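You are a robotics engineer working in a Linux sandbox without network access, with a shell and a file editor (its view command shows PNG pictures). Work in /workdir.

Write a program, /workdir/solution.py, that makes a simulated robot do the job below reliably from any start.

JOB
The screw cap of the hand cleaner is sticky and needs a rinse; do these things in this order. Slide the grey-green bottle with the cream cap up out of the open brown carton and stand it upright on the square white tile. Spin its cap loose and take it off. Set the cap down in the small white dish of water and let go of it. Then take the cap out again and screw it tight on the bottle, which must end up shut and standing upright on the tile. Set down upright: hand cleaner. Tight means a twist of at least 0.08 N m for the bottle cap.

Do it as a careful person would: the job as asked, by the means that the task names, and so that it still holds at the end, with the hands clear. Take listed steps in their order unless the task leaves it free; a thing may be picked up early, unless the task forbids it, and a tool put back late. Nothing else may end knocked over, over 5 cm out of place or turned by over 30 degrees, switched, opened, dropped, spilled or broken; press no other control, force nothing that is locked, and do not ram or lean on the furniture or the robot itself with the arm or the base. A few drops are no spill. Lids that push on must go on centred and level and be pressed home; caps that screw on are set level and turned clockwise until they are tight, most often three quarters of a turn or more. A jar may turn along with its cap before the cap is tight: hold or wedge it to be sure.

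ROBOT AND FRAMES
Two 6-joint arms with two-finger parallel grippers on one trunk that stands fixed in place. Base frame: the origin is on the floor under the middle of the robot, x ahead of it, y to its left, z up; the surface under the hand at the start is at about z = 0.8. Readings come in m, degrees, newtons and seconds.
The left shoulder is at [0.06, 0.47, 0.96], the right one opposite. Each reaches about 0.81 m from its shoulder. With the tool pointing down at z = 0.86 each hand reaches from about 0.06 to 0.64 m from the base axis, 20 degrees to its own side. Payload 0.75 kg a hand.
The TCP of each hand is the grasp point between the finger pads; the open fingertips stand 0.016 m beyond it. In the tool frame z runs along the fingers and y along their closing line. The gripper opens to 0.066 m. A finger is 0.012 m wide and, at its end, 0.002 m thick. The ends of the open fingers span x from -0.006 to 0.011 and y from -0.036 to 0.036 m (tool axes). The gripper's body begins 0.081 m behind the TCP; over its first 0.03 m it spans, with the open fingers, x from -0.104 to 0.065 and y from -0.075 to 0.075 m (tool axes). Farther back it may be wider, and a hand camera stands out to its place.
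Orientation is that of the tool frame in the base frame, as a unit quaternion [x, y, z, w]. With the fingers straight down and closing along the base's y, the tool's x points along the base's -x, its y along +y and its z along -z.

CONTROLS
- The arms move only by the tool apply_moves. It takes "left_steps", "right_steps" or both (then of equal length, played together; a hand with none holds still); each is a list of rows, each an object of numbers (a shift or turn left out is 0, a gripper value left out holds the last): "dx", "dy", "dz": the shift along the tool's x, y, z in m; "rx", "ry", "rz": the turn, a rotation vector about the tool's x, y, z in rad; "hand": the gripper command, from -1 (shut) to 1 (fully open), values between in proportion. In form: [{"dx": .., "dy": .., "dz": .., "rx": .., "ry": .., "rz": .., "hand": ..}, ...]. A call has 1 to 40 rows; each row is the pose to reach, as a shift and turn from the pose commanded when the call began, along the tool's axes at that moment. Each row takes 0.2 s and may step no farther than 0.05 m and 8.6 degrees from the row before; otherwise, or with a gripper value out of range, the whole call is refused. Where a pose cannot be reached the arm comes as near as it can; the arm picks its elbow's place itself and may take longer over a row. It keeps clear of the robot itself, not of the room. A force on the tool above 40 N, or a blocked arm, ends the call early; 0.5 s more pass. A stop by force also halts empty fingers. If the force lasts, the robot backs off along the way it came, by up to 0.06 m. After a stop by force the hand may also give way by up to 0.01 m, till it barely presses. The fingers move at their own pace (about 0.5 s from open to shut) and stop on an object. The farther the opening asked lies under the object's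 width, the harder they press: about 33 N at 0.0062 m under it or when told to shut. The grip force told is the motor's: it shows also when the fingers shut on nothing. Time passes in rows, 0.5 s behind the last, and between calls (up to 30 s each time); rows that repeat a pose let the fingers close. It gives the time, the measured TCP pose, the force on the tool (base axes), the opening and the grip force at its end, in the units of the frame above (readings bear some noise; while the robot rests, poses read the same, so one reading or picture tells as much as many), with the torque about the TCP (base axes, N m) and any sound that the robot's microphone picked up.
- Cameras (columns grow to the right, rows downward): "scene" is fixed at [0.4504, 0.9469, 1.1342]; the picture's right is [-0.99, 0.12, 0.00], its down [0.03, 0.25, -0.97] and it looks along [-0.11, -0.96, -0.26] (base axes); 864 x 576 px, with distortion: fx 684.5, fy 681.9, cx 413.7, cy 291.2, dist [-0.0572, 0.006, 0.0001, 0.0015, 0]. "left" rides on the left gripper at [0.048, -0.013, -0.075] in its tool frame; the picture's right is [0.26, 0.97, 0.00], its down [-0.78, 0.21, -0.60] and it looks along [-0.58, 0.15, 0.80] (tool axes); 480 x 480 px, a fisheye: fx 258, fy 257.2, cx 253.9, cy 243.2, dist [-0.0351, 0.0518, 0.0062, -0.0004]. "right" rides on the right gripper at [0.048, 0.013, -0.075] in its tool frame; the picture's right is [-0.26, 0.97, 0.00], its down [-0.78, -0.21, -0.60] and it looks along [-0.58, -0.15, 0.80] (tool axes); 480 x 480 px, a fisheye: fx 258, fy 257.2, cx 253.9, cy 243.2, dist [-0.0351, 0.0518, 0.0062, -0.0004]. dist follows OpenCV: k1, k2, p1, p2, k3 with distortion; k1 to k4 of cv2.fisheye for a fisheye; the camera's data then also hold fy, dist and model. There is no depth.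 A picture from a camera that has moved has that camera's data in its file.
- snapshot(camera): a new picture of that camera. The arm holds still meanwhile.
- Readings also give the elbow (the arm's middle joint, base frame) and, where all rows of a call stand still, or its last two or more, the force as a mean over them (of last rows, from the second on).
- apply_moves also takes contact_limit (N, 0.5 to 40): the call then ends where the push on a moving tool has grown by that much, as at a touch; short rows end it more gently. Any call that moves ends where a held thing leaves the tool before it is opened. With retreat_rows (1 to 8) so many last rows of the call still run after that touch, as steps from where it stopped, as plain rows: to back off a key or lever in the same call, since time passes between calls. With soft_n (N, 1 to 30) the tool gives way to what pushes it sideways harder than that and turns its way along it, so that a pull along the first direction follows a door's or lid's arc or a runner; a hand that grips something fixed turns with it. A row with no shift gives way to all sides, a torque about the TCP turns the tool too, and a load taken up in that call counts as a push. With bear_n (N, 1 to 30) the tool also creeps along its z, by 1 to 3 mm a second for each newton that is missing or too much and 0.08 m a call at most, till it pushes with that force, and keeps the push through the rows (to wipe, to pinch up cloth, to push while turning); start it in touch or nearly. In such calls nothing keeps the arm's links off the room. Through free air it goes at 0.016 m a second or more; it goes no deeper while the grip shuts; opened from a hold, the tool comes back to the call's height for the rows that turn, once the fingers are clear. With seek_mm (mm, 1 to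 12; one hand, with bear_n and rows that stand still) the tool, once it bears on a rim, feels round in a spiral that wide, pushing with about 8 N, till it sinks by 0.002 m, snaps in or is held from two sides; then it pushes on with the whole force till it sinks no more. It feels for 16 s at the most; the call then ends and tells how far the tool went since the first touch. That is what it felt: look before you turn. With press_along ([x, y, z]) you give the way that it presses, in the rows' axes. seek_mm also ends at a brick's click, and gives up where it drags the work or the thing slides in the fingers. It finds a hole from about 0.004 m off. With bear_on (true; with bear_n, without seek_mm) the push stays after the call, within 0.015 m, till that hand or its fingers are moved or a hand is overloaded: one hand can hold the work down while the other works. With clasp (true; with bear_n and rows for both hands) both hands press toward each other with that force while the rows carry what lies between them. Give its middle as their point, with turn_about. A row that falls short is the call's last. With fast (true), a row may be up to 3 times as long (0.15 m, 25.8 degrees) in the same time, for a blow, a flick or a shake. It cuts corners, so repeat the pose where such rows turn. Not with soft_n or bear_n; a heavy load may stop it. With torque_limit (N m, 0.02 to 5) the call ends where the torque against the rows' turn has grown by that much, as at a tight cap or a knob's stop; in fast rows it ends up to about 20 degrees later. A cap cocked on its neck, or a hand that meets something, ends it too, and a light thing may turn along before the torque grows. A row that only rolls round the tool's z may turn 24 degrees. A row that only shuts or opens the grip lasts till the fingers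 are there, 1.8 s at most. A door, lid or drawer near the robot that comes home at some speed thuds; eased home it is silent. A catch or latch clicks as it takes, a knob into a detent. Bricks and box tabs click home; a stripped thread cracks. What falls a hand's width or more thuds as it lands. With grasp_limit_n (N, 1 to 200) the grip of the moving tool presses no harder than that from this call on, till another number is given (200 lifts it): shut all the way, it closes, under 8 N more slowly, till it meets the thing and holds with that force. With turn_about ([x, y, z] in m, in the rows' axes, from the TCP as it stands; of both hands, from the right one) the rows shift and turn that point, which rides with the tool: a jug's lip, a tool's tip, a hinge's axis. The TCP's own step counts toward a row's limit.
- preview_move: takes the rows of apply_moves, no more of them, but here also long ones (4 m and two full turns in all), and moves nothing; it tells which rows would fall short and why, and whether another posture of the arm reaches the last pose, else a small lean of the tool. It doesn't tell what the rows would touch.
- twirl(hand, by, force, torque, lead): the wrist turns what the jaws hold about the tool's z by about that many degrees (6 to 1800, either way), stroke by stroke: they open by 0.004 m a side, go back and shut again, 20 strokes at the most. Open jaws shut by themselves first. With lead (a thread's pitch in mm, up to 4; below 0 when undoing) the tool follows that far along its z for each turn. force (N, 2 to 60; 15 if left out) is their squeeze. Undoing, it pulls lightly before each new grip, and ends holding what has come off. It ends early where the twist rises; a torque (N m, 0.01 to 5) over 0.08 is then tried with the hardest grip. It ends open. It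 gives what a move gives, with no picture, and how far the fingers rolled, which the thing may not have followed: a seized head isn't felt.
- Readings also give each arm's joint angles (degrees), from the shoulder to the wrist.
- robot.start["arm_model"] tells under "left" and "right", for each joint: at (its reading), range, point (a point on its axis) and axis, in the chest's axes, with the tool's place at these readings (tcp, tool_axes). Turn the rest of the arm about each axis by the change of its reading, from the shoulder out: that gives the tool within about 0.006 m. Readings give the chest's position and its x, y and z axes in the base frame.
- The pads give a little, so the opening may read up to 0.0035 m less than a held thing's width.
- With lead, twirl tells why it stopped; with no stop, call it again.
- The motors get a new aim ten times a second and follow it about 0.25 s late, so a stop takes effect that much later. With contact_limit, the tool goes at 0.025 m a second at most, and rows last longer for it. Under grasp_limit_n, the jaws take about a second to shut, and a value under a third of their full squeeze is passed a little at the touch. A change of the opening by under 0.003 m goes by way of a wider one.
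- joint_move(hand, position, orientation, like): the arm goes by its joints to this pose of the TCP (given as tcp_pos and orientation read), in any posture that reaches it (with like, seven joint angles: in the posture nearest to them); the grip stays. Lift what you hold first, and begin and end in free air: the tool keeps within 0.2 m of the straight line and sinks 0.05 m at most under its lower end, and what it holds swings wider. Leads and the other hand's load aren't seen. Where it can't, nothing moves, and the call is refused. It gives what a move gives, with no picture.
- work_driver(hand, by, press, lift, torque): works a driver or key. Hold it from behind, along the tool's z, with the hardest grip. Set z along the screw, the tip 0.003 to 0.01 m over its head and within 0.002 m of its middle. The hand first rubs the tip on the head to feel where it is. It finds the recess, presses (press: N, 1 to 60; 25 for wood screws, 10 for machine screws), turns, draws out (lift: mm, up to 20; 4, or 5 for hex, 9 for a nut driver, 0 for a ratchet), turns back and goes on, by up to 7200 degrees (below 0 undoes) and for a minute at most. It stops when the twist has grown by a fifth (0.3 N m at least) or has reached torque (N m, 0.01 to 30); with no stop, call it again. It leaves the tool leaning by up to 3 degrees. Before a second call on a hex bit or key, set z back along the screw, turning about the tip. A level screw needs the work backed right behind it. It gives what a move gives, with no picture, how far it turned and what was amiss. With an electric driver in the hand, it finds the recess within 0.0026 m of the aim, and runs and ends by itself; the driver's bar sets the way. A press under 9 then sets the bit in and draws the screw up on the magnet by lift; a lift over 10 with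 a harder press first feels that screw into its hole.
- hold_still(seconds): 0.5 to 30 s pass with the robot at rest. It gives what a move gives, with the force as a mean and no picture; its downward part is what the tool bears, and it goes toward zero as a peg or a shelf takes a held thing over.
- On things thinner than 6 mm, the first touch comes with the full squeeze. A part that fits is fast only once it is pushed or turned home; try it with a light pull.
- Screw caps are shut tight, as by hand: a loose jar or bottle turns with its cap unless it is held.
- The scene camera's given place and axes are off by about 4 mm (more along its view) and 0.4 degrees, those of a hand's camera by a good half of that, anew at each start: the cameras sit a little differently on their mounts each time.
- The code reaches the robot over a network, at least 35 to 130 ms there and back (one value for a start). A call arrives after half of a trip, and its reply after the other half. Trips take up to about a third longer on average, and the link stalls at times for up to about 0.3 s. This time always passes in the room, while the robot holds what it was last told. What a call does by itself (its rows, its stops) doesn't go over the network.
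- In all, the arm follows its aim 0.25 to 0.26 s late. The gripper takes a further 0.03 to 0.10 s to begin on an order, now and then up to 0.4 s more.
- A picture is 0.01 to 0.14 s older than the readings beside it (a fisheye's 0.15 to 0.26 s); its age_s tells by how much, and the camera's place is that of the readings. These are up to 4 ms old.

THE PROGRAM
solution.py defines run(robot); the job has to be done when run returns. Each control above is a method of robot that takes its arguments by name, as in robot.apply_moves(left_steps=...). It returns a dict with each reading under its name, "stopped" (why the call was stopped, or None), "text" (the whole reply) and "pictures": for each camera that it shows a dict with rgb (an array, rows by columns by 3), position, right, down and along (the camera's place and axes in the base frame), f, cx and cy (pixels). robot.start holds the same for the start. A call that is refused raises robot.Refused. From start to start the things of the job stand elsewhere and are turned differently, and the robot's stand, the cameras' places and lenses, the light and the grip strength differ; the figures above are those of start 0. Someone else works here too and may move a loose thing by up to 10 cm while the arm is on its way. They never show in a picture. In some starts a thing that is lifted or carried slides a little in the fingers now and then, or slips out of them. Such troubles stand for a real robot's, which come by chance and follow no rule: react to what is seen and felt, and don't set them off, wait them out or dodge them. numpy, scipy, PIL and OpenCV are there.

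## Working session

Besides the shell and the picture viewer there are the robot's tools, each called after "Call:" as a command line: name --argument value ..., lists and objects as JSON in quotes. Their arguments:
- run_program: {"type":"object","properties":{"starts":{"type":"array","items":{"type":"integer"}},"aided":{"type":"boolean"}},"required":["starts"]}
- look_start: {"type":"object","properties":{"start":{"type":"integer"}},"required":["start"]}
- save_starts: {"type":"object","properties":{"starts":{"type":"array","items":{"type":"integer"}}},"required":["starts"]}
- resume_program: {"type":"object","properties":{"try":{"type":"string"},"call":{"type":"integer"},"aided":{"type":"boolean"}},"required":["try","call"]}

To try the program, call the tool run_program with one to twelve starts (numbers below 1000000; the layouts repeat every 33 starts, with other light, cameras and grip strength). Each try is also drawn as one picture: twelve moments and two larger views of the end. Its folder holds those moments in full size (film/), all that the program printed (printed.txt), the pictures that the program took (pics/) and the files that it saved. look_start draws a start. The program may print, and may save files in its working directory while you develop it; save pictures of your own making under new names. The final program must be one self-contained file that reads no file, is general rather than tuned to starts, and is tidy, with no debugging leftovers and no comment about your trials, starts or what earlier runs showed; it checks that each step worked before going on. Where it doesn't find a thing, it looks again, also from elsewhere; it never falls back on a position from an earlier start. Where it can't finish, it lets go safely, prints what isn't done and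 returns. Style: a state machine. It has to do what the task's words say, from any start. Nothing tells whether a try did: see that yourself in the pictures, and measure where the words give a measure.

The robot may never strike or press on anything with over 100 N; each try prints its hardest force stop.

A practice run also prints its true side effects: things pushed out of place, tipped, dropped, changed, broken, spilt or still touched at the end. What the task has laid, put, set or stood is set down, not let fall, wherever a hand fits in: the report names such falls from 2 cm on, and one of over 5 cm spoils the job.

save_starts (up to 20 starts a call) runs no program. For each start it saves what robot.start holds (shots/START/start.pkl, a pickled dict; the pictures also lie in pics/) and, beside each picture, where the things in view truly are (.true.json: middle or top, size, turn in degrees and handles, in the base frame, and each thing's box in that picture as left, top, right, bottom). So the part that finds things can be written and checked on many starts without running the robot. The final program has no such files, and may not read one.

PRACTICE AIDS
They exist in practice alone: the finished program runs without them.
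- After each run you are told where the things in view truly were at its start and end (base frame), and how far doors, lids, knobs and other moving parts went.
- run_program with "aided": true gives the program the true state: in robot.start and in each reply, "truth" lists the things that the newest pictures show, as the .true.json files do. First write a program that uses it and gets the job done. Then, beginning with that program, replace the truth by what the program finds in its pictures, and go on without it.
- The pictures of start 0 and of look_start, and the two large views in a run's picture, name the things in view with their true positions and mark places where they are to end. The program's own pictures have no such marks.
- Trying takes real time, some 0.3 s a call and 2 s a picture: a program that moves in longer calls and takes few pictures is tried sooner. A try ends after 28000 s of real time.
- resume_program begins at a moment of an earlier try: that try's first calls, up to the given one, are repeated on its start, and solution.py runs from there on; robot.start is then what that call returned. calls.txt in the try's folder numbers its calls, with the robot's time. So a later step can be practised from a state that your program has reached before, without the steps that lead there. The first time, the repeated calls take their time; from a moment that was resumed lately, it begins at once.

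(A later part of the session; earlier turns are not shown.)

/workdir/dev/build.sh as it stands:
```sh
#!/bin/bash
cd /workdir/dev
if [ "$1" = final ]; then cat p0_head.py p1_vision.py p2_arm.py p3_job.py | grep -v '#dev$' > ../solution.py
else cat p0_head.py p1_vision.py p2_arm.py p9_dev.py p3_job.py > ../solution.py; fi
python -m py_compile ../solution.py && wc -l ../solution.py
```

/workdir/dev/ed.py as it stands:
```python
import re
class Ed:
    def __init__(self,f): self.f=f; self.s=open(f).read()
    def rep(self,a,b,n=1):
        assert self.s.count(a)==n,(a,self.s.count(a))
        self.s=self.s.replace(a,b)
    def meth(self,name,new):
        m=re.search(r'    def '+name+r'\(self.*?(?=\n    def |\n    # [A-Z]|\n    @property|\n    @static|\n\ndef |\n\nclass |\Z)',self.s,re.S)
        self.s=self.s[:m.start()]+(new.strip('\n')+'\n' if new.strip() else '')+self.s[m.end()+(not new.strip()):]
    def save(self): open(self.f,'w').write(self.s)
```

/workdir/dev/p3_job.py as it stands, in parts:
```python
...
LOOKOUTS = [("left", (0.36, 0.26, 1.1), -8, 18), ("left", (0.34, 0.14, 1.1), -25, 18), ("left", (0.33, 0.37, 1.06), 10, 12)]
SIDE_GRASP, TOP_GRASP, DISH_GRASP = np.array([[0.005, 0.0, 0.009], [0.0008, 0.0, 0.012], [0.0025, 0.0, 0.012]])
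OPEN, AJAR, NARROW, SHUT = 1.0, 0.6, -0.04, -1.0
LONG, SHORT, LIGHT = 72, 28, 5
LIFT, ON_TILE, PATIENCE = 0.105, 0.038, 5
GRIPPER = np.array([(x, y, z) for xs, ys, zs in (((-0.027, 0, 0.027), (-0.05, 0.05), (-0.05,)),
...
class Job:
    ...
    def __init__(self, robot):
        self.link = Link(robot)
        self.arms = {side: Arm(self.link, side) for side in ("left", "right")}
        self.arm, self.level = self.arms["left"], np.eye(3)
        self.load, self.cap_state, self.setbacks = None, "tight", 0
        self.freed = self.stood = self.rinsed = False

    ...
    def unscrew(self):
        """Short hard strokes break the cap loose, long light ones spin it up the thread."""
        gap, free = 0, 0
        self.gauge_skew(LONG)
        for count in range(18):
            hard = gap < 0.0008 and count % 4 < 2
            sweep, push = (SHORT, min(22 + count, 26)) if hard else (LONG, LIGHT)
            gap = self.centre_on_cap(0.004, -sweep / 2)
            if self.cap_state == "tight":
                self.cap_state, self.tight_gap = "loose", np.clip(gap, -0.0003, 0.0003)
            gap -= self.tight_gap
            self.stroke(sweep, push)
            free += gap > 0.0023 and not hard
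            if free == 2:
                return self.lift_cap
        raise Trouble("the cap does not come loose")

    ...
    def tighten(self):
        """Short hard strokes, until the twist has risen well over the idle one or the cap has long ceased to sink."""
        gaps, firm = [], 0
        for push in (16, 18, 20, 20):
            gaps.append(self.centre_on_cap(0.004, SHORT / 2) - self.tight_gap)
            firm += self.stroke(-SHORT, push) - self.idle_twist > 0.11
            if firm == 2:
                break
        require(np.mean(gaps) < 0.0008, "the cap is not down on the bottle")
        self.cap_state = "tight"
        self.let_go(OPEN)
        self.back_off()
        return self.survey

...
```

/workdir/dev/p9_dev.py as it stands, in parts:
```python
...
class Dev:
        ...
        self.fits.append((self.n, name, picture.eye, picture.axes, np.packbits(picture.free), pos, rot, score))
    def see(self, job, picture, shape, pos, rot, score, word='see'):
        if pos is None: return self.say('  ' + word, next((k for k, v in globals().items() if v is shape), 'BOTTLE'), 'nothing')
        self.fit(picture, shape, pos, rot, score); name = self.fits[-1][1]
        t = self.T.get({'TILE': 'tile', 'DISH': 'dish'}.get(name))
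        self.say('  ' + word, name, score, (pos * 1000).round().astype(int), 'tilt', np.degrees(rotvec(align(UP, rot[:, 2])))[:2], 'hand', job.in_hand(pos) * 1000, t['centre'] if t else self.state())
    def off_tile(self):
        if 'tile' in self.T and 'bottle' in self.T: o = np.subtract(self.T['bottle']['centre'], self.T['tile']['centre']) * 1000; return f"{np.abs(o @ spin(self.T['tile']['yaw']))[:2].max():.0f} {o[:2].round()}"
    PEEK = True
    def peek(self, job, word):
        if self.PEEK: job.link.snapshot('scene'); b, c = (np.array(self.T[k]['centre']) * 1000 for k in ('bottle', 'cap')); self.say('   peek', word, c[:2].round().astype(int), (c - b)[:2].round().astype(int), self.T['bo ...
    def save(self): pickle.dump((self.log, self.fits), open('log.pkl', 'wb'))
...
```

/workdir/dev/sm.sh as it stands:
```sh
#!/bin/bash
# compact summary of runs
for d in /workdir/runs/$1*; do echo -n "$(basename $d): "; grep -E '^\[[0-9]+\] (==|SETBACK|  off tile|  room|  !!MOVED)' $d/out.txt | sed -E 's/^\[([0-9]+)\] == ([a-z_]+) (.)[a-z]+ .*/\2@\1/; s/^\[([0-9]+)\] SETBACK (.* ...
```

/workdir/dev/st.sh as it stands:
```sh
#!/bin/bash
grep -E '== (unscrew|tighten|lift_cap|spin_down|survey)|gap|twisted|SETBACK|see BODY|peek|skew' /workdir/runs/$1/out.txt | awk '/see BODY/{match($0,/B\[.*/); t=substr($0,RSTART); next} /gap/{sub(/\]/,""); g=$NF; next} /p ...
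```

Call:
resume_program --try "018_start21" --call 42 --aided true

```text
start 21: the program ran to its end; ended at 183 s after 93 calls; force stops 0; side effects: none; picture: runs/024_start21/film.png
truly, at the start (base frame, m): hand cleaner bottle middle [0.545, -0.062, 0.869], turned 66.0 degrees; baking tile top [0.576, 0.106, 0.805], turned 176.0 degrees; bottle cap middle [0.545, -0.062, 0.936], turned 66.0 degrees; mixing dish top [0.407, 0.275, 0.804], turned 93.0 degrees; mixing dish middle [0.407, 0.275, 0.813], turned 93.0 degrees; baking tile middle [0.576, 0.106, 0.803], turned 176.0 degrees; open carton middle [0.55, -0.07, 0.842], turned 90.0 degrees
truly, at the end (base frame, m): hand cleaner bottle middle [0.554, 0.141, 0.871], turned 156.0 degrees; baking tile top [0.576, 0.106, 0.805], turned 176.0 degrees; bottle cap middle [0.554, 0.141, 0.939], turned -79.0 degrees; mixing dish top [0.407, 0.275, 0.804], turned 93.0 degrees; baking tile middle [0.576, 0.106, 0.803], turned 176.0 degrees; mixing dish middle [0.407, 0.275, 0.813], turned 93.0 degrees; open carton middle [0.55, -0.07, 0.842], turned 90.0 degrees; marbled clay charm middle [0.699, 0.43, 0.96], turned 180.0 degrees; second left small parts cabinet drawer middle [0.7, 0.43, 0.975], slid to 0.0 (shut 0.0, open 0.125); third left small parts cabinet drawer middle [0.7, 0.43, 0.902], slid to 0.0 (shut 0.0, open 0.125); marbled clay charm middle [0.699, 0.43, 0.887], turned 140.0 degrees; top left small parts cabinet drawer middle [0.7, 0.43, 1.048], slid to 0.0 (shut 0.0, open 0.125); copper mica jar middle [0.868, 0.076, 0.819], turned 25.0 degrees; clear plastic box middle [0.861, 0.056, 0.818], turned 64.0 degrees; clay block middle [0.872, 0.201, 0.808], turned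 65.0 degrees; copper mica jar lid middle [0.873, 0.065, 0.819], turned 25.0 degrees
truly, parts that move: second left small parts cabinet drawer slides from 0 (shut) to 125 (open) mm: 0 at the start, 0 to 0 on the way, 0 at the end; third left small parts cabinet drawer slides from 0 (shut) to 125 (open) mm: 0 at the start, 0 to 0 on the way, 0 at the end; top left small parts cabinet drawer slides from 0 (shut) to 125 (open) mm: 0 at the start, 0 to 0 on the way, 0 at the end
Not done: rinsing the cap.
```

```bash
cd /workdir/dev; grep -E 'X |peek|SETB' ../runs/024_start21/out.txt | cut -c1-200 | sed -E 's/ +/ /g'
```

```text
[7] X trial 9 -14 28 [ 33.4 39.2 54.3 2.7 68.9 -15.8] 563.5
[8] X free [ 22. -16. 4.] [3. 3.5 0.1] [0. 0. 0. 0. 0. 0.] 52.7 inhand [ 0.8 0.1 11.7] 0.79
[10] X pressed [-17. 10. 4.] [-2.8 -3.2 0.7] [-1.6 0.3 0.4 3. 1.4 -0.7] 24.1 inhand [ 0.7 -0.8 11.1] 0.75
[11] peek p [553 134] [0 0] 0 93.0 93.0
[13] X end [ 3. -2. 12.] [ 0.7 3.7 -0.5] [ 32.4 4.1 -6.3 -103.7 4. 330.7] 24.1 inhand [ 0.7 0.1 11.2] 0.64
[14] peek t [555 134] [0 0] 0 118.0 120.0
[18] X trial 12 -14 28 [ 33.4 38.5 55.3 2.6 68.1 -15.9] 561.69
[19] X free [-17. 10. -7.] [-1.6 -3.4 0.4] [0. 0. 0. 0. 0. 0.] 53.0 inhand [ 0.4 0.2 13.8] 0.81
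[21] X pressed [-10. 6. 12.] [-3.6 -4.3 0.7] [-1.6 1.4 -3.1 3.4 7.3 -0.1] 23.5 inhand [ 0.4 -0.4 13.8] 0.75
[22] peek p [554 135] [0 0] 0 118.0 120.0
[24] X end [ 15. -12. 24.] [0.8 4.2 0.7] [ 35.3 -1. 3.3 -108.9 -0. 336.7] 23.5 inhand [ 0. 0.1 13.4] 0.63
[25] peek t [554 134] [0 0] 0 119.0 144.0
[32] X trial 15 -14 28 [ 33.5 38.7 55.4 2.5 67.8 -15.7] 561.46
[33] X free [ 25. -18. 4.] [3.3 3.4 0. ] [0. 0. 0. 0. 0. 0.] 52.4 inhand [ 1.5 -0.1 10.7] 0.8
[35] X pressed [10. -7. 22.] [ 1.9 3.3 -0.4] [-1.7 -0.2 1. 2. 0.3 -2.2] 23.8 inhand [ 1.1 -0.6 10.6] 0.74
[36] peek p [554 135] [0 0] 0 119.0 145.0
[38] X end [-10. 9. 13.] [-4.1 -2.9 -1.3] [ 33.6 -0.4 2.8 -108.8 -1.2 334.1] 23.8 inhand [ 0.8 0.2 10.1] 0.64
[39] peek t [554 135] [0 0] 0 119.0 174.0
[43] X trial 18 -14 28 [ 33.4 38.7 55.1 2.5 68.2 -15.8] 561.92
[44] X free [-17. 11. -4.] [-0.5 -2.7 0.5] [0. 0. 0. 0. 0. 0.] 52.7 inhand [ 1.3 0.1 11.5] 0.8
[46] X pressed [ 3. -2. 22.] [-2.8 -2.7 0.3] [-0.8 0.5 -0.3 1.8 1.9 -1.2] 24.1 inhand [ 1.3 -0.5 11. ] 0.75
[47] peek p [553 135] [0 0] 0 119.0 174.0
[49] X end [13. -9. 32.] [ 0.8 6.8 -1.4] [ 33. 2.2 1.3 -108.3 5.4 331.1] 24.1 inhand [-0.3 0. 8.7] 0.64
[50] peek t [553 137] [ 0 -1] 0 139.0 -161.0
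[58] X trial 22 -14 28 [ 33.5 38.1 55.7 1.8 68.2 -15.6] 560.71
[59] X free [-13. 10. -5.] [ 0.4 2.1 -0.1] [0. 0. 0. 0. 0. 0.] 53.0 inhand [ 1.8 -0.5 13.9] 0.8
[61] X pressed [13. -7. 27.] [-0.4 -0.7 -0.7] [ 0.4 -0.2 0.3 -0.3 -1.3 0.4] 23.8 inhand [ 2.7 -0.4 14. ] 0.76
[62] peek p [552 137] [-1 0] 0 139.0 -161.0
[64] X end [ 8. -5. 28.] [-1.2 1.7 -0.7] [ 34.8 1.5 0.6 -109.5 0.7 334.7] 23.5 inhand [ 1.7 0. 12.7] 0.63
[65] peek t [552 138] [0 0] 0 140.0 -133.0
[70] X trial 15 -14 28 [ 33.3 38.6 55.3 2.5 69.1 -16. ] 561.54
[71] X free [ 0. -1. 3.] [-1.2 -2.8 0.2] [0. 0. 0. 0. 0. 0.] 52.7 inhand [-0.4 0.2 10.4] 0.8
[73] X pressed [-17. 11. 12.] [-2.9 -5. 0.1] [-0.4 3.6 -3.7 -0.1 6. -1.3] 24.1 inhand [-1.1 -0.6 8.6] 0.77
[74] peek p [552 138] [0 0] 0 140.0 -133.0
[76] X end [ 13. -10. 26.] [ 1. 5. -0.5] [ 33.5 4.2 -3.9 -103. 6. 328. ] 24.1 inhand [-1.3 0.3 8.2] 0.6
[77] peek t [552 138] [0 0] 0 142.0 -105.0
[85] X trial 22 -14 28 [ 33.3 38.3 55.2 2.5 69.3 -16.1] 561.82
[86] X free [-16. 10. -4.] [-1.7 -3.6 0.5] [0. 0. 0. 0. 0. 0.] 53.0 inhand [ 1.6 0.7 14.2] 0.78
[88] X pressed [10. -6. 25.] [-0.6 0.2 0.2] [-1.4 3.6 3.9 -0.3 -1.6 1.6] 24.1 inhand [-0.7 -0.4 10. ] 0.73
[89] peek p [552 138] [0 0] 0 142.0 -106.0
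[91] X end [-5. 5. 24.] [-0.2 3.9 -1. ] [ 30.2 5. 1.1 -106.2 9.1 333.7] 23.8 inhand [-1.9 0.2 8.2] 0.6
[92] peek t [552 143] [0 0] 0 156.0 -79.0
```

```bash
cd /workdir/dev; python - <<'EOF'
from ed import Ed
e=Ed('p3_job.py')
e.rep("[0.0008, 0.0, 0.012]","[0.0008, 0.0, 0.013]")
e.rep("sweep, push = (SHORT, min(22 + count, 26)) if hard else (LONG, LIGHT)","sweep, push = (SHORT, min(12 + 1.5 * self.hard_strokes, 20)) if hard else (LONG, LIGHT)\n            self.hard_strokes += hard")
e.rep('self.load, self.cap_state, self.setbacks = None, "tight", 0','self.load, self.cap_state, self.setbacks, self.hard_strokes = None, "tight", 0, 0')
e.rep("for push in (16, 18, 20, 20):","for push in (13, 14, 15, 15):")
e.rep("LIFT, ON_TILE, PATIENCE = 0.105, 0.038, 5","LIFT, ON_TILE, PATIENCE = 0.105, 0.038, 8")
e.save()
e=Ed('p9_dev.py'); e.rep("PEEK = True","PEEK = False"); e.save()
EOF
./build.sh
```

```text
1034 ../solution.py
```

Call:
run_program --starts '[18,6,8,16,2,3,5,7,9,11]' --aided true

```text
start 18: the program ran to its end; ended at 433 s after 245 calls; force stops 0; side effects: none; picture: runs/025_start18/film.png
truly, at the start (base frame, m): hand cleaner bottle middle [0.495, -0.112, 0.869], turned 66.0 degrees; baking tile top [0.498, 0.053, 0.805], turned -179.0 degrees; bottle cap middle [0.495, -0.112, 0.936], turned 66.0 degrees; mixing dish top [0.48, 0.219, 0.804], turned 14.0 degrees; baking tile middle [0.498, 0.053, 0.803], turned -179.0 degrees; mixing dish middle [0.48, 0.219, 0.813], turned 14.0 degrees; open carton middle [0.5, -0.12, 0.842], turned 90.0 degrees
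truly, at the end (base frame, m): hand cleaner bottle middle [0.494, 0.052, 0.871], turned -13.0 degrees; baking tile top [0.498, 0.053, 0.805], turned -179.0 degrees; bottle cap middle [0.494, 0.052, 0.938], turned 9.0 degrees; mixing dish top [0.48, 0.219, 0.804], turned 14.0 degrees; mixing dish middle [0.48, 0.219, 0.813], turned 14.0 degrees; open carton middle [0.5, -0.12, 0.842], turned 90.0 degrees
truly, parts that move: bottom left small parts cabinet drawer slides from 0 (shut) to 125 (open) mm: 0 at the start, 0 to 0 on the way, 0 at the end
The cap is rinsed and tight, and the bottle stands on the tile.

start 6: the program ran to its end; ended at 432 s after 246 calls; force stops 0; side effects: none; picture: runs/025_start6/film.png
truly, at the start (base frame, m): hand cleaner bottle middle [0.495, -0.062, 0.869], turned 66.0 degrees; baking tile top [0.534, 0.125, 0.805], turned -142.0 degrees; bottle cap middle [0.495, -0.062, 0.936], turned 66.0 degrees; mixing dish top [0.445, 0.316, 0.804], turned -102.0 degrees; open carton middle [0.5, -0.07, 0.842], turned 90.0 degrees; mixing dish middle [0.445, 0.316, 0.813], turned -102.0 degrees; baking tile middle [0.534, 0.125, 0.803], turned -142.0 degrees
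truly, at the end (base frame, m): hand cleaner bottle middle [0.501, 0.13, 0.871], turned -63.0 degrees; baking tile top [0.534, 0.125, 0.805], turned -142.0 degrees; bottle cap middle [0.501, 0.13, 0.938], turned -10.0 degrees; mixing dish top [0.445, 0.316, 0.804], turned -102.0 degrees; top left small parts cabinet drawer middle [0.65, 0.43, 1.048], slid to 0.0 (shut 0.0, open 0.125); mixing dish middle [0.445, 0.316, 0.813], turned -102.0 degrees; second left small parts cabinet drawer middle [0.65, 0.43, 0.975], slid to 0.0 (shut 0.0, open 0.125); open carton middle [0.5, -0.07, 0.842], turned 90.0 degrees; third left small parts cabinet drawer middle [0.65, 0.43, 0.902], slid to 0.0 (shut 0.0, open 0.125)
truly, parts that move: top left small parts cabinet drawer slides from 0 (shut) to 125 (open) mm: 0 at the start, 0 to 0 on the way, 0 at the end; second left small parts cabinet drawer slides from 0 (shut) to 125 (open) mm: 0 at the start, 0 to 0 on the way, 0 at the end; third left small parts cabinet drawer slides from 0 (shut) to 125 (open) mm: 0 at the start, 0 to 0 on the way, 0 at the end; bottom left small parts cabinet drawer slides from 0 (shut) to 125 (open) mm: 0 at the start, 0 to 0 on the way, 0 at the end; bottom second small parts cabinet drawer slides from 0 (shut) to 125 (open) mm: 0 at the start, 0 to 0 on the way, 0 at the end
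The cap is rinsed and tight, and the bottle stands on the tile.

start 8: the program ran to its end; ended at 403 s after 232 calls; force stops 0; side effects: none; picture: runs/025_start8/film.png
truly, at the start (base frame, m): hand cleaner bottle middle [0.495, -0.062, 0.869], turned 66.0 degrees; baking tile top [0.516, 0.119, 0.805], turned -112.0 degrees; bottle cap middle [0.495, -0.062, 0.936], turned 66.0 degrees; mixing dish top [0.531, 0.298, 0.804], turned 104.0 degrees; open carton middle [0.5, -0.07, 0.842], turned 90.0 degrees; baking tile middle [0.516, 0.119, 0.803], turned -112.0 degrees; mixing dish middle [0.531, 0.298, 0.813], turned 104.0 degrees
truly, at the end (base frame, m): hand cleaner bottle middle [0.502, 0.157, 0.871], turned -15.0 degrees; baking tile top [0.516, 0.119, 0.805], turned -112.0 degrees; bottle cap middle [0.502, 0.157, 0.938], turned 131.0 degrees; mixing dish top [0.531, 0.298, 0.804], turned 105.0 degrees; top left small parts cabinet drawer middle [0.65, 0.43, 1.048], slid to 0.0 (shut 0.0, open 0.125); second left small parts cabinet drawer middle [0.65, 0.43, 0.975], slid to 0.0 (shut 0.0, open 0.125); open carton middle [0.5, -0.07, 0.842], turned 90.0 degrees; mixing dish middle [0.531, 0.298, 0.813], turned 105.0 degrees; third left small parts cabinet drawer middle [0.65, 0.43, 0.902], slid to 0.0 (shut 0.0, open 0.125)
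truly, parts that move: top left small parts cabinet drawer slides from 0 (shut) to 125 (open) mm: 0 at the start, 0 to 0 on the way, 0 at the end; second left small parts cabinet drawer slides from 0 (shut) to 125 (open) mm: 0 at the start, 0 to 0 on the way, 0 at the end; third left small parts cabinet drawer slides from 0 (shut) to 125 (open) mm: 0 at the start, 0 to 0 on the way, 0 at the end; bottom left small parts cabinet drawer slides from 0 (shut) to 125 (open) mm: 0 at the start, 0 to 0 on the way, 0 at the end; bottom second small parts cabinet drawer slides from 0 (shut) to 125 (open) mm: 0 at the start, 0 to 0 on the way, 0 at the end
The cap is rinsed and tight, and the bottle stands on the tile.

start 16: the program ran to its end; ended at 405 s after 231 calls; force stops 0; side effects: none; picture: runs/025_start16/film.png
truly, at the start (base frame, m): hand cleaner bottle middle [0.495, -0.062, 0.869], turned 66.0 degrees; baking tile top [0.54, 0.121, 0.805], turned 117.0 degrees; bottle cap middle [0.495, -0.062, 0.936], turned 66.0 degrees; mixing dish top [0.531, 0.298, 0.804], turned 162.0 degrees; open carton middle [0.5, -0.07, 0.842], turned 90.0 degrees; baking tile middle [0.54, 0.121, 0.803], turned 117.0 degrees; mixing dish middle [0.531, 0.298, 0.813], turned 162.0 degrees; top left small parts cabinet drawer middle [0.65, 0.43, 1.048], slid to 0.0 (shut 0.0, open 0.125); second left small parts cabinet drawer middle [0.65, 0.43, 0.975], slid to 0.0 (shut 0.0, open 0.125)
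truly, at the end (base frame, m): hand cleaner bottle middle [0.498, 0.139, 0.871], turned -103.0 degrees; baking tile top [0.54, 0.121, 0.805], turned 117.0 degrees; bottle cap middle [0.498, 0.139, 0.938], turned -54.0 degrees; mixing dish top [0.531, 0.296, 0.804], turned 163.0 degrees; top left small parts cabinet drawer middle [0.65, 0.43, 1.048], slid to 0.0 (shut 0.0, open 0.125); second left small parts cabinet drawer middle [0.65, 0.43, 0.975], slid to 0.0 (shut 0.0, open 0.125); top second small parts cabinet drawer middle [0.65, 0.527, 1.048], slid to 0.0 (shut 0.0, open 0.125); mixing dish middle [0.531, 0.296, 0.813], turned 163.0 degrees; open carton middle [0.5, -0.07, 0.842], turned 90.0 degrees; second second small parts cabinet drawer middle [0.65, 0.527, 0.975], slid to 0.0 (shut 0.0, open 0.125); third left small parts cabinet drawer middle [0.65, 0.43, 0.902], slid to 0.0 (shut 0.0, open 0.125)
truly, parts that move: top left small parts cabinet drawer slides from 0 (shut) to 125 (open) mm: 0 at the start, 0 to 0 on the way, 0 at the end; second left small parts cabinet drawer slides from 0 (shut) to 125 (open) mm: 0 at the start, 0 to 0 on the way, 0 at the end; top second small parts cabinet drawer slides from 0 (shut) to 125 (open) mm: 0 at the start, 0 to 0 on the way, 0 at the end; second second small parts cabinet drawer slides from 0 (shut) to 125 (open) mm: 0 at the start, 0 to 0 on the way, 0 at the end; third left small parts cabinet drawer slides from 0 (shut) to 125 (open) mm: 0 at the start, 0 to 0 on the way, 0 at the end; bottom left small parts cabinet drawer slides from 0 (shut) to 125 (open) mm: 0 at the start, 0 to 0 on the way, 0 at the end; third second small parts cabinet drawer slides from 0 (shut) to 125 (open) mm: 0 at the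 start, 0 to 0 on the way, 0 at the end; bottom second small parts cabinet drawer slides from 0 (shut) to 125 (open) mm: 0 at the start, 0 to 0 on the way, 0 at the end
The cap is rinsed and tight, and the bottle stands on the tile.

start 2: the program ran to its end; ended at 446 s after 253 calls; force stops 0; side effects: none; picture: runs/025_start2/film.png
truly, at the start (base frame, m): hand cleaner bottle middle [0.495, -0.112, 0.869], turned 66.0 degrees; baking tile top [0.397, 0.109, 0.805], turned -142.0 degrees; bottle cap middle [0.495, -0.112, 0.936], turned 66.0 degrees; mixing dish top [0.458, 0.288, 0.804], turned -109.0 degrees; baking tile middle [0.397, 0.109, 0.803], turned -142.0 degrees; mixing dish middle [0.458, 0.288, 0.813], turned -109.0 degrees; open carton middle [0.5, -0.12, 0.842], turned 90.0 degrees
truly, at the end (base frame, m): hand cleaner bottle middle [0.377, 0.127, 0.871], turned -27.0 degrees; baking tile top [0.397, 0.109, 0.805], turned -142.0 degrees; bottle cap middle [0.377, 0.127, 0.938], turned 91.0 degrees; mixing dish top [0.458, 0.285, 0.804], turned -110.0 degrees; top left small parts cabinet drawer middle [0.65, 0.38, 1.048], slid to 0.0 (shut 0.0, open 0.125); top second small parts cabinet drawer middle [0.65, 0.477, 1.048], slid to 0.0 (shut 0.0, open 0.125); mixing dish middle [0.458, 0.285, 0.813], turned -110.0 degrees; second left small parts cabinet drawer middle [0.65, 0.38, 0.975], slid to 0.0 (shut 0.0, open 0.125); marbled clay charm middle [0.649, 0.38, 0.96], turned 180.0 degrees; second second small parts cabinet drawer middle [0.65, 0.477, 0.975], slid to 0.0 (shut 0.0, open 0.125); marbled clay charm middle [0.649, 0.477, 0.96], turned -170.0 degrees; third left small parts cabinet drawer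 middle [0.65, 0.38, 0.902], slid to 0.0 (shut 0.0, open 0.125); top third small parts cabinet drawer middle [0.65, 0.574, 1.048], slid to 0.0 (shut 0.0, open 0.125); open carton middle [0.5, -0.12, 0.842], turned 90.0 degrees; marbled clay charm middle [0.649, 0.38, 0.887], turned 140.0 degrees; baking tile middle [0.397, 0.109, 0.803], turned -142.0 degrees
truly, parts that move: top left small parts cabinet drawer slides from 0 (shut) to 125 (open) mm: 0 at the start, 0 to 0 on the way, 0 at the end; top second small parts cabinet drawer slides from 0 (shut) to 125 (open) mm: 0 at the start, 0 to 0 on the way, 0 at the end; second left small parts cabinet drawer slides from 0 (shut) to 125 (open) mm: 0 at the start, 0 to 0 on the way, 0 at the end; second second small parts cabinet drawer slides from 0 (shut) to 125 (open) mm: 0 at the start, 0 to 0 on the way, 0 at the end; third left small parts cabinet drawer slides from 0 (shut) to 125 (open) mm: 0 at the start, 0 to 0 on the way, 0 at the end; top third small parts cabinet drawer slides from 0 (shut) to 125 (open) mm: 0 at the start, 0 to 0 on the way, 0 at the end; bottom left small parts cabinet drawer slides from 0 (shut) to 125 (open) mm: 0 at the start, 0 to 0 on the way, 0 at the end; third second small parts cabinet drawer slides from 0 (shut) to 125 (open) mm: 0 at the start, 0 to 0 on the way, 0 at the end
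The cap is rinsed and tight, and the bottle stands on the tile.

start 3: the program ran to its end; ended at 440 s after 255 calls; force stops 0; side effects: none; picture: runs/025_start3/film.png
truly, at the start (base frame, m): hand cleaner bottle middle [0.495, -0.012, 0.869], turned 66.0 degrees; baking tile top [0.386, 0.167, 0.805], turned -9.0 degrees; bottle cap middle [0.495, -0.012, 0.936], turned 66.0 degrees; mixing dish top [0.435, 0.325, 0.804], turned -29.0 degrees; open carton middle [0.5, -0.02, 0.842], turned 90.0 degrees; baking tile middle [0.386, 0.167, 0.803], turned -9.0 degrees; mixing dish middle [0.435, 0.325, 0.813], turned -29.0 degrees; clay mould pack middle [0.724, -0.142, 0.824], turned -43.0 degrees
truly, at the end (base frame, m): hand cleaner bottle middle [0.393, 0.181, 0.871], turned -17.0 degrees; baking tile top [0.386, 0.167, 0.805], turned -9.0 degrees; bottle cap middle [0.393, 0.181, 0.938], turned 92.0 degrees; mixing dish top [0.435, 0.325, 0.804], turned -29.0 degrees; mixing dish middle [0.435, 0.325, 0.813], turned -29.0 degrees; baking tile middle [0.386, 0.167, 0.803], turned -9.0 degrees; open carton middle [0.5, -0.02, 0.842], turned 90.0 degrees
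The cap is rinsed and tight, and the bottle stands on the tile.

start 5: the program ran to its end; ended at 453 s after 272 calls; force stops 0; side effects: none; picture: runs/025_start5/film.png
truly, at the start (base frame, m): hand cleaner bottle middle [0.495, -0.062, 0.869], turned 66.0 degrees; baking tile top [0.374, 0.108, 0.805], turned 180.0 degrees; bottle cap middle [0.495, -0.062, 0.936], turned 66.0 degrees; mixing dish top [0.543, 0.208, 0.804], turned 22.0 degrees; baking tile middle [0.374, 0.108, 0.803], turned 180.0 degrees; mixing dish middle [0.543, 0.208, 0.813], turned 22.0 degrees; open carton middle [0.5, -0.07, 0.842], turned 90.0 degrees
truly, at the end (base frame, m): hand cleaner bottle middle [0.364, 0.126, 0.871], turned -86.0 degrees; baking tile top [0.374, 0.108, 0.805], turned 179.0 degrees; bottle cap middle [0.364, 0.126, 0.938], turned 30.0 degrees; mixing dish top [0.543, 0.208, 0.804], turned 22.0 degrees; baking tile middle [0.374, 0.108, 0.803], turned 179.0 degrees; open carton middle [0.5, -0.07, 0.842], turned 90.0 degrees; mixing dish middle [0.543, 0.208, 0.813], turned 22.0 degrees
The cap is rinsed and tight, and the bottle stands on the tile.

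start 7: the program ran to its end; ended at 404 s after 218 calls; force stops 0; side effects: none; picture: runs/025_start7/film.png
truly, at the start (base frame, m): hand cleaner bottle middle [0.495, -0.062, 0.869], turned 66.0 degrees; baking tile top [0.424, 0.121, 0.805], turned -22.0 degrees; bottle cap middle [0.495, -0.062, 0.936], turned 66.0 degrees; mixing dish top [0.422, 0.394, 0.804], turned 99.0 degrees; open carton middle [0.5, -0.07, 0.842], turned 90.0 degrees; baking tile middle [0.424, 0.121, 0.803], turned -22.0 degrees; mixing dish middle [0.422, 0.394, 0.813], turned 99.0 degrees
truly, at the end (base frame, m): hand cleaner bottle middle [0.409, 0.127, 0.871], turned -20.0 degrees; baking tile top [0.424, 0.121, 0.805], turned -22.0 degrees; bottle cap middle [0.409, 0.127, 0.938], turned 82.0 degrees; mixing dish top [0.422, 0.394, 0.804], turned 100.0 degrees; top left small parts cabinet drawer middle [0.65, 0.43, 1.048], slid to 0.0 (shut 0.0, open 0.125); mixing dish middle [0.422, 0.394, 0.813], turned 100.0 degrees; second left small parts cabinet drawer middle [0.65, 0.43, 0.975], slid to 0.0 (shut 0.0, open 0.125); marbled clay charm middle [0.649, 0.43, 0.96], turned 180.0 degrees; open carton middle [0.5, -0.07, 0.842], turned 90.0 degrees; baking tile middle [0.424, 0.121, 0.803], turned -22.0 degrees
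truly, parts that move: top left small parts cabinet drawer slides from 0 (shut) to 125 (open) mm: 0 at the start, 0 to 0 on the way, 0 at the end; second left small parts cabinet drawer slides from 0 (shut) to 125 (open) mm: 0 at the start, 0 to 0 on the way, 0 at the end
The cap is rinsed and tight, and the bottle stands on the tile.

start 9: the program ran to its end; ended at 397 s after 229 calls; force stops 0; side effects: none; picture: runs/025_start9/film.png
truly, at the start (base frame, m): hand cleaner bottle middle [0.495, -0.062, 0.869], turned 66.0 degrees; baking tile top [0.41, 0.145, 0.805], turned 89.0 degrees; bottle cap middle [0.495, -0.062, 0.936], turned 66.0 degrees; mixing dish top [0.405, 0.319, 0.804], turned -160.0 degrees; baking tile middle [0.41, 0.145, 0.803], turned 89.0 degrees; mixing dish middle [0.405, 0.319, 0.813], turned -160.0 degrees; open carton middle [0.5, -0.07, 0.842], turned 90.0 degrees
truly, at the end (base frame, m): hand cleaner bottle middle [0.399, 0.144, 0.871], turned -41.0 degrees; baking tile top [0.41, 0.145, 0.805], turned 89.0 degrees; bottle cap middle [0.399, 0.144, 0.938], turned 8.0 degrees; mixing dish top [0.405, 0.319, 0.804], turned -160.0 degrees; mixing dish middle [0.405, 0.319, 0.813], turned -160.0 degrees; baking tile middle [0.41, 0.145, 0.803], turned 89.0 degrees; open carton middle [0.5, -0.07, 0.842], turned 90.0 degrees
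The cap is rinsed and tight, and the bottle stands on the tile.

start 11: the program ran to its end; ended at 412 s after 230 calls; force stops 0; side effects: none; picture: runs/025_start11/film.png
truly, at the start (base frame, m): hand cleaner bottle middle [0.495, -0.012, 0.869], turned 66.0 degrees; baking tile top [0.527, 0.173, 0.805], turned -97.0 degrees; bottle cap middle [0.495, -0.012, 0.936], turned 66.0 degrees; mixing dish top [0.417, 0.392, 0.804], turned 74.0 degrees; open carton middle [0.5, -0.02, 0.842], turned 90.0 degrees; mixing dish middle [0.417, 0.392, 0.813], turned 74.0 degrees; baking tile middle [0.527, 0.173, 0.803], turned -97.0 degrees; clay mould pack middle [0.724, -0.142, 0.824], turned -43.0 degrees
truly, at the end (base frame, m): hand cleaner bottle middle [0.509, 0.196, 0.871], turned -16.0 degrees; baking tile top [0.527, 0.173, 0.805], turned -97.0 degrees; bottle cap middle [0.509, 0.196, 0.938], turned 99.0 degrees; mixing dish top [0.417, 0.392, 0.804], turned 74.0 degrees; mixing dish middle [0.417, 0.392, 0.813], turned 74.0 degrees; open carton middle [0.5, -0.02, 0.842], turned 90.0 degrees; baking tile middle [0.527, 0.173, 0.803], turned -97.0 degrees
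The cap is rinsed and tight, and the bottle stands on the tile.
```

```bash
cd /workdir/dev; ./sm.sh 025 | cut -c1-420
```

```text
025_start11:  survey@0 (208:188 [ -32. -185.]) pickB@3 liftB@20 standB@23 survey@34 (26:27 [-21. 30.]) faceB@37 unscrew@46 liftC@112 find_dish@120 room(0, 0)30 dipC@125 fetchC@138 faceB@149 seatC@155 spin_down@170 tighten@212 survey@228 (20:21 [-18. 23.]) 
025_start16:  survey@0 (143:143 [ -45. -183.]) pickB@3 liftB@17 standB@20 survey@30 (29:30 [-39. 11.]) faceB@32 unscrew@41 liftC@102 find_dish@108 room(30, 0)29 dipC@113 fetchC@124 faceB@133 seatC@139 spin_down@154 tighten@205 survey@229 (32:35 [-42. 18.]) 
025_start18:  survey@0 (166:165 [ -3. -165.]) pickB@3 liftB@14 standB@17 survey@28 (31:34 [-35. 32.]) faceB@31 unscrew@40 liftC@98 find_dish@106 room(-15, 0)29 dipC@111 fetchC@125 faceB@134 seatC@140 spin_down@155 tighten@198 survey@218 (43:46 [-47. 31.]) pickB@220 liftB@232 standB@235 survey@243 (3:4 [-4. -1.]) 
025_start2:  survey@0 (232:234 [ 98. -221.]) pickB@3 liftB@16 standB@19 survey@35 (27:20 [-28. 4.]) faceB@38 unscrew@47 liftC@107 find_dish@113 room(0, 0)30 dipC@118 fetchC@131 faceB@142 seatC@148 spin_down@177 tighten@222 survey@251 (25:26 [-20. 18.]) 
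025_start3:  survey@0 (167:160 [ 109. -179.]) pickB@3 liftB@18 standB@21 survey@33 (4:4 [-4. -3.]) faceB@36 unscrew@44 liftC@105 find_dish@114 room(0, 0)30 dipC@119 fetchC@132 faceB@141 seatC@147 spin_down@179 tighten@223 survey@253 (14:15 [ 7. 14.]) 
025_start5:  survey@0 (171:170 [ 121. -170.]) pickB@3 liftB@20 standB@23 survey@35 (7:8 [-3. 8.]) faceB@38 unscrew@47 liftC@107 find_dish@115 room(0, 0)30 dipC@120 fetchC@134 faceB@145 seatC@151 spin_down@191 tighten@235 survey@270 (16:18 [-10. 18.]) 
025_start6:  survey@0 (152:146 [ -39. -187.]) pickB@3 liftB@17 standB@20 survey@30 (27:29 [-37. 8.]) faceB@32 unscrew@41 liftC@97 find_dish@104 room(0, 0)30 dipC@109 fetchC@119 faceB@129 seatC@135 spin_down@148 tighten@213 survey@244 (24:24 [-33. 5.]) 
025_start7:  survey@0 (145:143 [ 71. -183.]) pickB@3 liftB@16 standB@19 survey@33 (2:2 [-2. 0.]) faceB@36 unscrew@45 liftC@104 find_dish@110 room(0, 0)30 dipC@115 fetchC@126 faceB@135 seatC@141 spin_down@157 tighten@199 survey@216 (15:16 [-15. 6.]) 
025_start8:  survey@0 (181:176 [ -21. -181.]) pickB@3 liftB@18 standB@21 survey@33 (25:27 [-18. 27.]) faceB@36 unscrew@45 liftC@111 find_dish@118 room(25, 0)29 dipC@123 fetchC@137 faceB@150 seatC@156 spin_down@171 tighten@210 survey@230 (28:30 [-14. 38.]) 
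025_start9:  survey@0 (207:205 [ 85. -207.]) pickB@3 liftB@18 standB@21 survey@34 (14:14 [ -5. -14.]) faceB@37 unscrew@45 liftC@92 find_dish@99 room(0, 0)30 dipC@104 fetchC@115 faceB@130 seatC@136 spin_down@161 tighten@199 survey@227 (10:11 [-11. -1.]) 
```

```bash
cd /workdir/dev; for s in 8 16 2; do echo "--- $s"; ./st.sh 025_start$s | cut -c1-150 | grep -v survey; done
```

```text
--- 8

[45] == unscrew left 86.6
[52] skew [-1.1 -0.4 1.8] [-0.4 1. 0. ]
[56] 28 12.0 0.09 [-12. 11. 10.] [-1.1 -0.6 -0.5] [-0.7 -0. -1.6] 5 gap 0.4] B498,146 y94 y94
[62] 28 13.5 0.01 [10. -7. 21.] [-0.2 -0.4 -1. ] [0.3 -0.2 -1.2] 6 gap 0.5] B498,147 y95 y118
[71] 72 5 -0.03 [-14. 13. 2.] [-1.2 -0.9 0.2] [-0.1 1.3 0.5] 9 gap 0.5] B499,147 y95 y145
[77] 72 5 0.01 [9. -7. 15.] [-0. -0.5 -0.3] [0.7 1.1 -0. ] 9 gap 1.1] B499,149 y99 y-144
[85] 28 15.0 0.01 [6. -5. 21.] [-0.3 -0.3 -0.7] [0.1 -0.1 -1.3] 4 gap 1.8] B499,151 y102 y-71
[91] 72 5 0.01 [-3. 3. 3.] [-0.1 0.4 -0.3] [1.4 2.4 -0.2] 9 gap ] B499,151 y102 y-42
[99] 72 5 -0.02 [-15. 12. 2.] [-0.1 -0.1 0. ] [0.7 1.1 -0.3] 8 gap 2.6] B501,154 y106 y28
[104] 72 5 0.02 [1. -2. 9.] [-0.7 -0.7 -0.5] [0.7 0.8 -1. ] 8 gap 3.2] B501,156 y108 y101
[110] 72 5 0.01 [10. -8. 14.] [-0. 0.3 -0.4] [1.1 0.7 -0.8] 8 gap 3.2] B502,156 y108 y171
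[111] == lift_cap left 207.6
[171] == spin_down left 289.9
[178] skew [-1.3 -0.2 1.8] [-0.9 0.7 -0. ]
[181] -72 6 0.01 [-16. 9. 5.] [0.2 -0.1 0.6] [-1.5 0.2 -0. ] 9 gap 3.1] B504,158 y108 y-105
[186] -72 6 0.02 [-15. 10. 5.] [0.5 -0.7 -0.2] [-1.4 -0.4 -0.7] 9 gap 2.6] B504,159 y108 y-176
[191] -72 6 -0.02 [-16. 12. 3.] [-0. 0.1 -0.2] [-1.5 0.1 -0.7] 8 gap ] B504,159 y108 y111
[198] -72 6 0.02 [8. -6. 16.] [0.3 -0.5 -0.1] [-1.2 -0.6 -0.6] 8 gap 1.3] B504,159 y108 y40
[203] -72 6 0.08 [-9. 6. 7.] [0.4 0.1 -0.7] [-1.3 -0.4 -1. ] 8 gap 0.5] B504,159 y107 y-33
[209] -72 6 0.07 [1. -2. 12.] [-0. -0.5 -0.4] [-1.8 -2.5 -0.2] 8 gap 0.1] B504,159 y98 y-103
[210] == tighten left 365.9
[215] -28 13 0.23 [3. -4. 20.] [-0.1 -0.1 -0.4] [-2. -0.9 -0.2] 4 gap 0.1] B504,156 y34 y-174
[226] -28 14 0.18 [-11. 7. 12.] [-1.1 0.9 -0.9] [-0.6 1. -0.5] 6 gap -0.2] B502,156 y11 y158
--- 16

[41] == unscrew left 80.2
[49] skew [-1.3 0.1 1.2] [-1.3 -0.1 0. ]
[53] 28 12.0 0.06 [-4. 4. 14.] [-0. -0.3 -0. ] [0. -0.1 -0.6] 8 gap -0.2] B501,132 y92 y92
[64] 28 13.5 -0.07 [-5. 2. 16.] [-0.2 0.2 -0.8] [0.1 0.3 -1.6] 9 gap ] B502,132 y93 y118
[71] 72 5 -0.01 [-11. 12. 4.] [-1.6 -1.2 -0.6] [-0.1 0.9 -0.3] 13 gap 0.4] B502,133 y93 y141
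[79] 72 5 -0.04 [-10. 11. 3.] [-0.8 -0.3 0. ] [-0.2 -0. 0.8] 13 gap 1.] B501,135 y97 y-147
[88] 72 5 0.01 [-13. 11. 2.] [-1.2 -0.4 -0.1] [-0.6 1.1 0.2] 13 gap 1.6] B500,137 y101 y-75
[93] 72 5 0.01 [-12. 11. 1.] [-0.3 0. -0.5] [0.9 1.3 -0.4] 12 gap 2.1] B498,139 y106 y-3
[101] 72 5 -0.01 [-10. 8. 3.] [-0.1 0.1 -0.1] [0.7 0.6 0.5] 12 gap 2.7] B498,141 y109 y69
[102] == lift_cap left 188.4
[154] == spin_down left 261.8
[162] skew [-1.1 0. 1. ] [-1.5 -0.4 -0. ]
[167] -72 6 0.02 [-16. 11. 3.] [-0.2 0.5 -0.3] [-1.5 1. -0.8] 10 gap 3.] B498,140 y109 y158
[173] -72 6 -0.0 [0. -0. 11.] [0.3 0. -0.2] [-1.1 0.4 -0.6] 9 gap 2.4] B498,141 y109 y87
[179] -72 6 0.06 [4. -1. 14.] [0.2 -0. -0.2] [-1.2 -0.5 -0.7] 9 gap 1.7] B498,141 y109 y16
[185] -72 6 0.03 [-4. 2. 10.] [0.8 0.1 -0. ] [-1.2 0.2 -0.5] 9 gap 1.3] B499,141 y108 y-57
[190] -72 6 0.13 [-16. 10. 5.] [0.4 -0.7 -0.1] [-1.8 -1.2 -0.2] 9 gap 0.6] B499,142 y108 y-129
[196] -72 6 0.12 [-15. 9. 4.] [0.3 -0.6 -0.1] [-2.3 -1.2 -0.2] 9 gap ] B498,141 y101 y160
[204] -72 6 0.1 [-14. 9. 4.] [0.2 -0.2 -0.1] [-2.4 -2.2 -0.1] 9 gap -0.] B498,140 y40 y89
[205] == tighten left 358.6
[212] -28 13 0.15 [11. -8. 21.] [-0.2 -0.4 -0.5] [-1. -1. -1.6] 6 gap -0.1] B497,138 y-29 y20
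[218] -28 14 0.23 [-6. 4. 17.] [-0.5 -0.2 -0.3] [-0.9 -0.2 -0.2] 6 gap -0.2] B497,137 y-52 y-3
[225] -28 15 0.24 [-2. 1. 18.] [-0.2 1.1 -0.6] [0. 0.6 -2. ] 7 gap -0.3] B497,137 y-80 y-31
--- 2

[47] == unscrew left 91.8
[54] skew [-1.9 0.6 0.1] [-0.5 0.2 0. ]
[58] 28 12.0 0.15 [-3. 3. 12.] [-0.8 -0.5 -1. ] [0. -1.3 -0.9] 0 gap 0.1] B369,113 y76 y76
[64] 28 13.5 0.1 [2. -3. 17.] [-0.9 -0.4 -0.7] [-0.2 0.1 -1.2] 0 gap 0.3] B370,113 y88 y103
[71] 72 5 0.12 [11. -10. 16.] [-0.9 -0.9 -0.2] [1.3 -1.5 0.5] 1 gap 0.3] B370,114 y88 y128
[76] 72 5 0.07 [-3. 3. 4.] [-1.1 0. -0.1] [0.8 -0.1 0.4] 0 gap 0.9] B371,113 y88 y-161
[82] 28 15.0 0.14 [-7. 5. 14.] [-0.8 -0.8 -0.4] [-0.7 -0.4 -0.1] 1 gap 1.6] B371,114 y89 y-89
[90] 72 5 0.08 [-1. 0. 4.] [0.6 -0.5 -0.2] [2.2 -1.4 0.2] 0 gap 1.8] B371,114 y89 y-60
[95] 72 5 0.05 [-7. 7. -0.] [-0.3 -0.6 -0.2] [0.6 0.3 0.3] 1 gap 2.2] B373,114 y89 y11
[101] 72 5 0.11 [7. -7. 12.] [-0.3 -0.7 0.9] [0.8 -0.5 1. ] 0 gap 2.8] B373,115 y92 y83
[106] 72 5 0.08 [11. -12. 12.] [-1. -0.6 0.2] [0.8 -0.9 0.4] 0 gap 2.9] B374,115 y91 y153
[107] == lift_cap left 209.8
[177] == spin_down left 303.3
[184] skew [-1.1 1.1 0.1] [-0.1 0. -0. ]
[188] -72 6 0.03 [-8. 6. 4.] [-0.4 0.4 -0.5] [-1.1 1.9 -0.9] 1 gap 2.9] B374,113 y92 y-135
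[195] -72 6 0.06 [-12. 10. 1.] [-0.1 1.1 -0.7] [0.1 1.6 -1.3] 0 gap 2.4] B373,114 y90 y154
[202] -72 6 0.02 [-1. 1. 9.] [0.5 0.8 -0.6] [-0.5 1.3 -1.4] 0 gap 1.9] B375,116 y84 y80
[210] -72 6 -0.05 [-2. 1. 9.] [-0.9 0.9 -0.6] [-1.3 0.4 -0.9] 1 gap 1.2] B375,117 y84 y9
[215] -72 6 0.06 [3. -3. 12.] [0.1 -0.4 -0. ] [-0.3 0.7 -1.1] 0 gap 0.8] B375,118 y84 y-63
[221] -72 6 0.1 [-5. 4. 7.] [-1.6 0. 0. ] [-1.6 1.4 0. ] 0 gap -0.1] B375,119 y82 y-136
[222] == tighten left 387.5
[227] -28 13 0.08 [3. -3. 19.] [-0.3 -0.8 -0.2] [-0.1 0.3 -2. ] 0 gap 0.2] B375,120 y24 y154
[234] -28 14 0.12 [-4. 4. 12.] [-1. -0.9 -0.5] [-0.3 -0.6 -0.7] 1 gap -0.1] B376,121 y18 y135
[239] -28 15 0.13 [-2. -1. 17.] [0.4 -0.3 -0.9] [-0.3 1.8 -5.3] 0 gap 0.1] B377,121 y-11 y107
[247] -28 15 0.03 [-4. 3. 13.] [-2.1 1.4 -1.2] [-1.3 2.7 -4.9] 1 gap ] B377,123 y-18 y100
```

```bash
cd /workdir/dev; grep -nE 'lift|SETBACK|!!' ../runs/018_start27/out.txt | head -12 | cut -c1-220; for s in 2 6 16 18 9; do echo "-- $s"; grep -E 'miss|off tile' ../runs/025_start$s/out.txt | cut -c1-140; done; grep -h '!!' ../runs/025*/out.txt | cut -c1-150 | sed -E 's/^\[[0-9]+\] +//' | sort | uniq -c | sort -rn | head
```

```text
13:[18] == lift_bottle left 37.9
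14:[19]   lift 0.0 [ 2.2  2.2 35.3] 529.48
15:[19] SETBACK the bottle slipped out of the fingers 
27:[41] == lift_bottle left 80.2
28:[42]   lift 23.1 [ 0.1  3.2 20.8] 527.05
29:[43]   lift 23.1 [  6.7   5.8 104.6] 545.32
51:[69] == lift_bottle left 129.6
52:[70]   lift 23.4 [0.8 2.  2.2] 447.28
53:[71]   lift 23.4 [ 0.9  2.8 27.6] 455.26
121:[150] == lift_cap left 278.7
235:[292] == lift_bottle left 516.4
236:[293]   lift 23.1 [-0.8  0.3  2.5] 437.18
-- 2
[3]   off tile 232.71 [  91.3 -223.9    0. ] true 234 [  98. -221.]
[23]   miss [17.4  5.2  0. ] true [   0.    1. -175.] stretch 547.33
[25]   miss [-42.6  -2.9   0. ] true [-32.3  13.9 -97. ] stretch 538.4
[28]   miss [0. 0. 0.] true [ 11.7  17.9 -91. ] stretch 519.84
[38]   off tile 27.89 [-29.9  -6.2   0. ] true 20 [-28.   4.]
[160]   seat missed
[253]   off tile 25.47 [-18.   18.5   0. ] true 26 [-20.  18.]
-- 6
[3]   off tile 152.62 [ -38.7 -196.6    0. ] true 146 [ -39. -187.]
[22]   miss [-11.7  -7.9   0. ] true [  -8.6   -5.7 -178. ] stretch 442.32
[24]   miss [2.2 0.  0. ] true [   2.4   -0.5 -103. ] stretch 414.43
[32]   off tile 27.62 [-36.9   6.3   0. ] true 29 [-37.   8.]
[246]   off tile 24.1 [-32.9   2.9   0. ] true 24 [-33.   5.]
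-- 16
[3]   off tile 143.44 [ -50.5 -184.9    0. ] true 143 [ -45. -183.]
[22]   miss [-25.3  -3.    0. ] true [ -18.4    0.8 -182. ] stretch 457.07
[24]   miss [-3.8  1.4  0. ] true [   3.9    3.2 -105. ] stretch 415.26
[32]   off tile 29.37 [-37.8   7.7   0. ] true 30 [-39.  11.]
[231]   off tile 32.56 [-41.4  14.5  -0. ] true 35 [-42.  18.]
-- 18
[3]   off tile 166.97 [ -19.9 -166.1    0. ] true 165 [  -3. -165.]
[20]   miss [-2.   2.2 -0. ] true [   7.1   -2.7 -179. ] stretch 554.19
[22]   miss [ 4.  -4.5 -0. ] true [  12.3   -9.6 -103. ] stretch 535.0
[31]   off tile 31.93 [-32.5  31.    0. ] true 34 [-35.  32.]
[220]   off tile 43.64 [-44.5  29.7   0. ] true 46 [-47.  31.]
[245]   off tile 3.89 [-3.8 -2.6  0. ] true 4 [-4. -1.]
-- 9
[3]   off tile 207.16 [  90.6 -204.2    0. ] true 205 [  85. -207.]
[24]   miss [-18.2 -29.1   0. ] true [  -9.  -21. -187.] stretch 370.28
[26]   miss [-7.5 -1.4  0. ] true [   3.   10. -116.] stretch 347.16
[37]   off tile 14.25 [ -4.  -14.3   0. ] true 14 [ -5. -14.]
[150]   seat missed
[229]   off tile 10.67 [-10.7  -2.3   0. ] true 11 [-11.  -1.]
```

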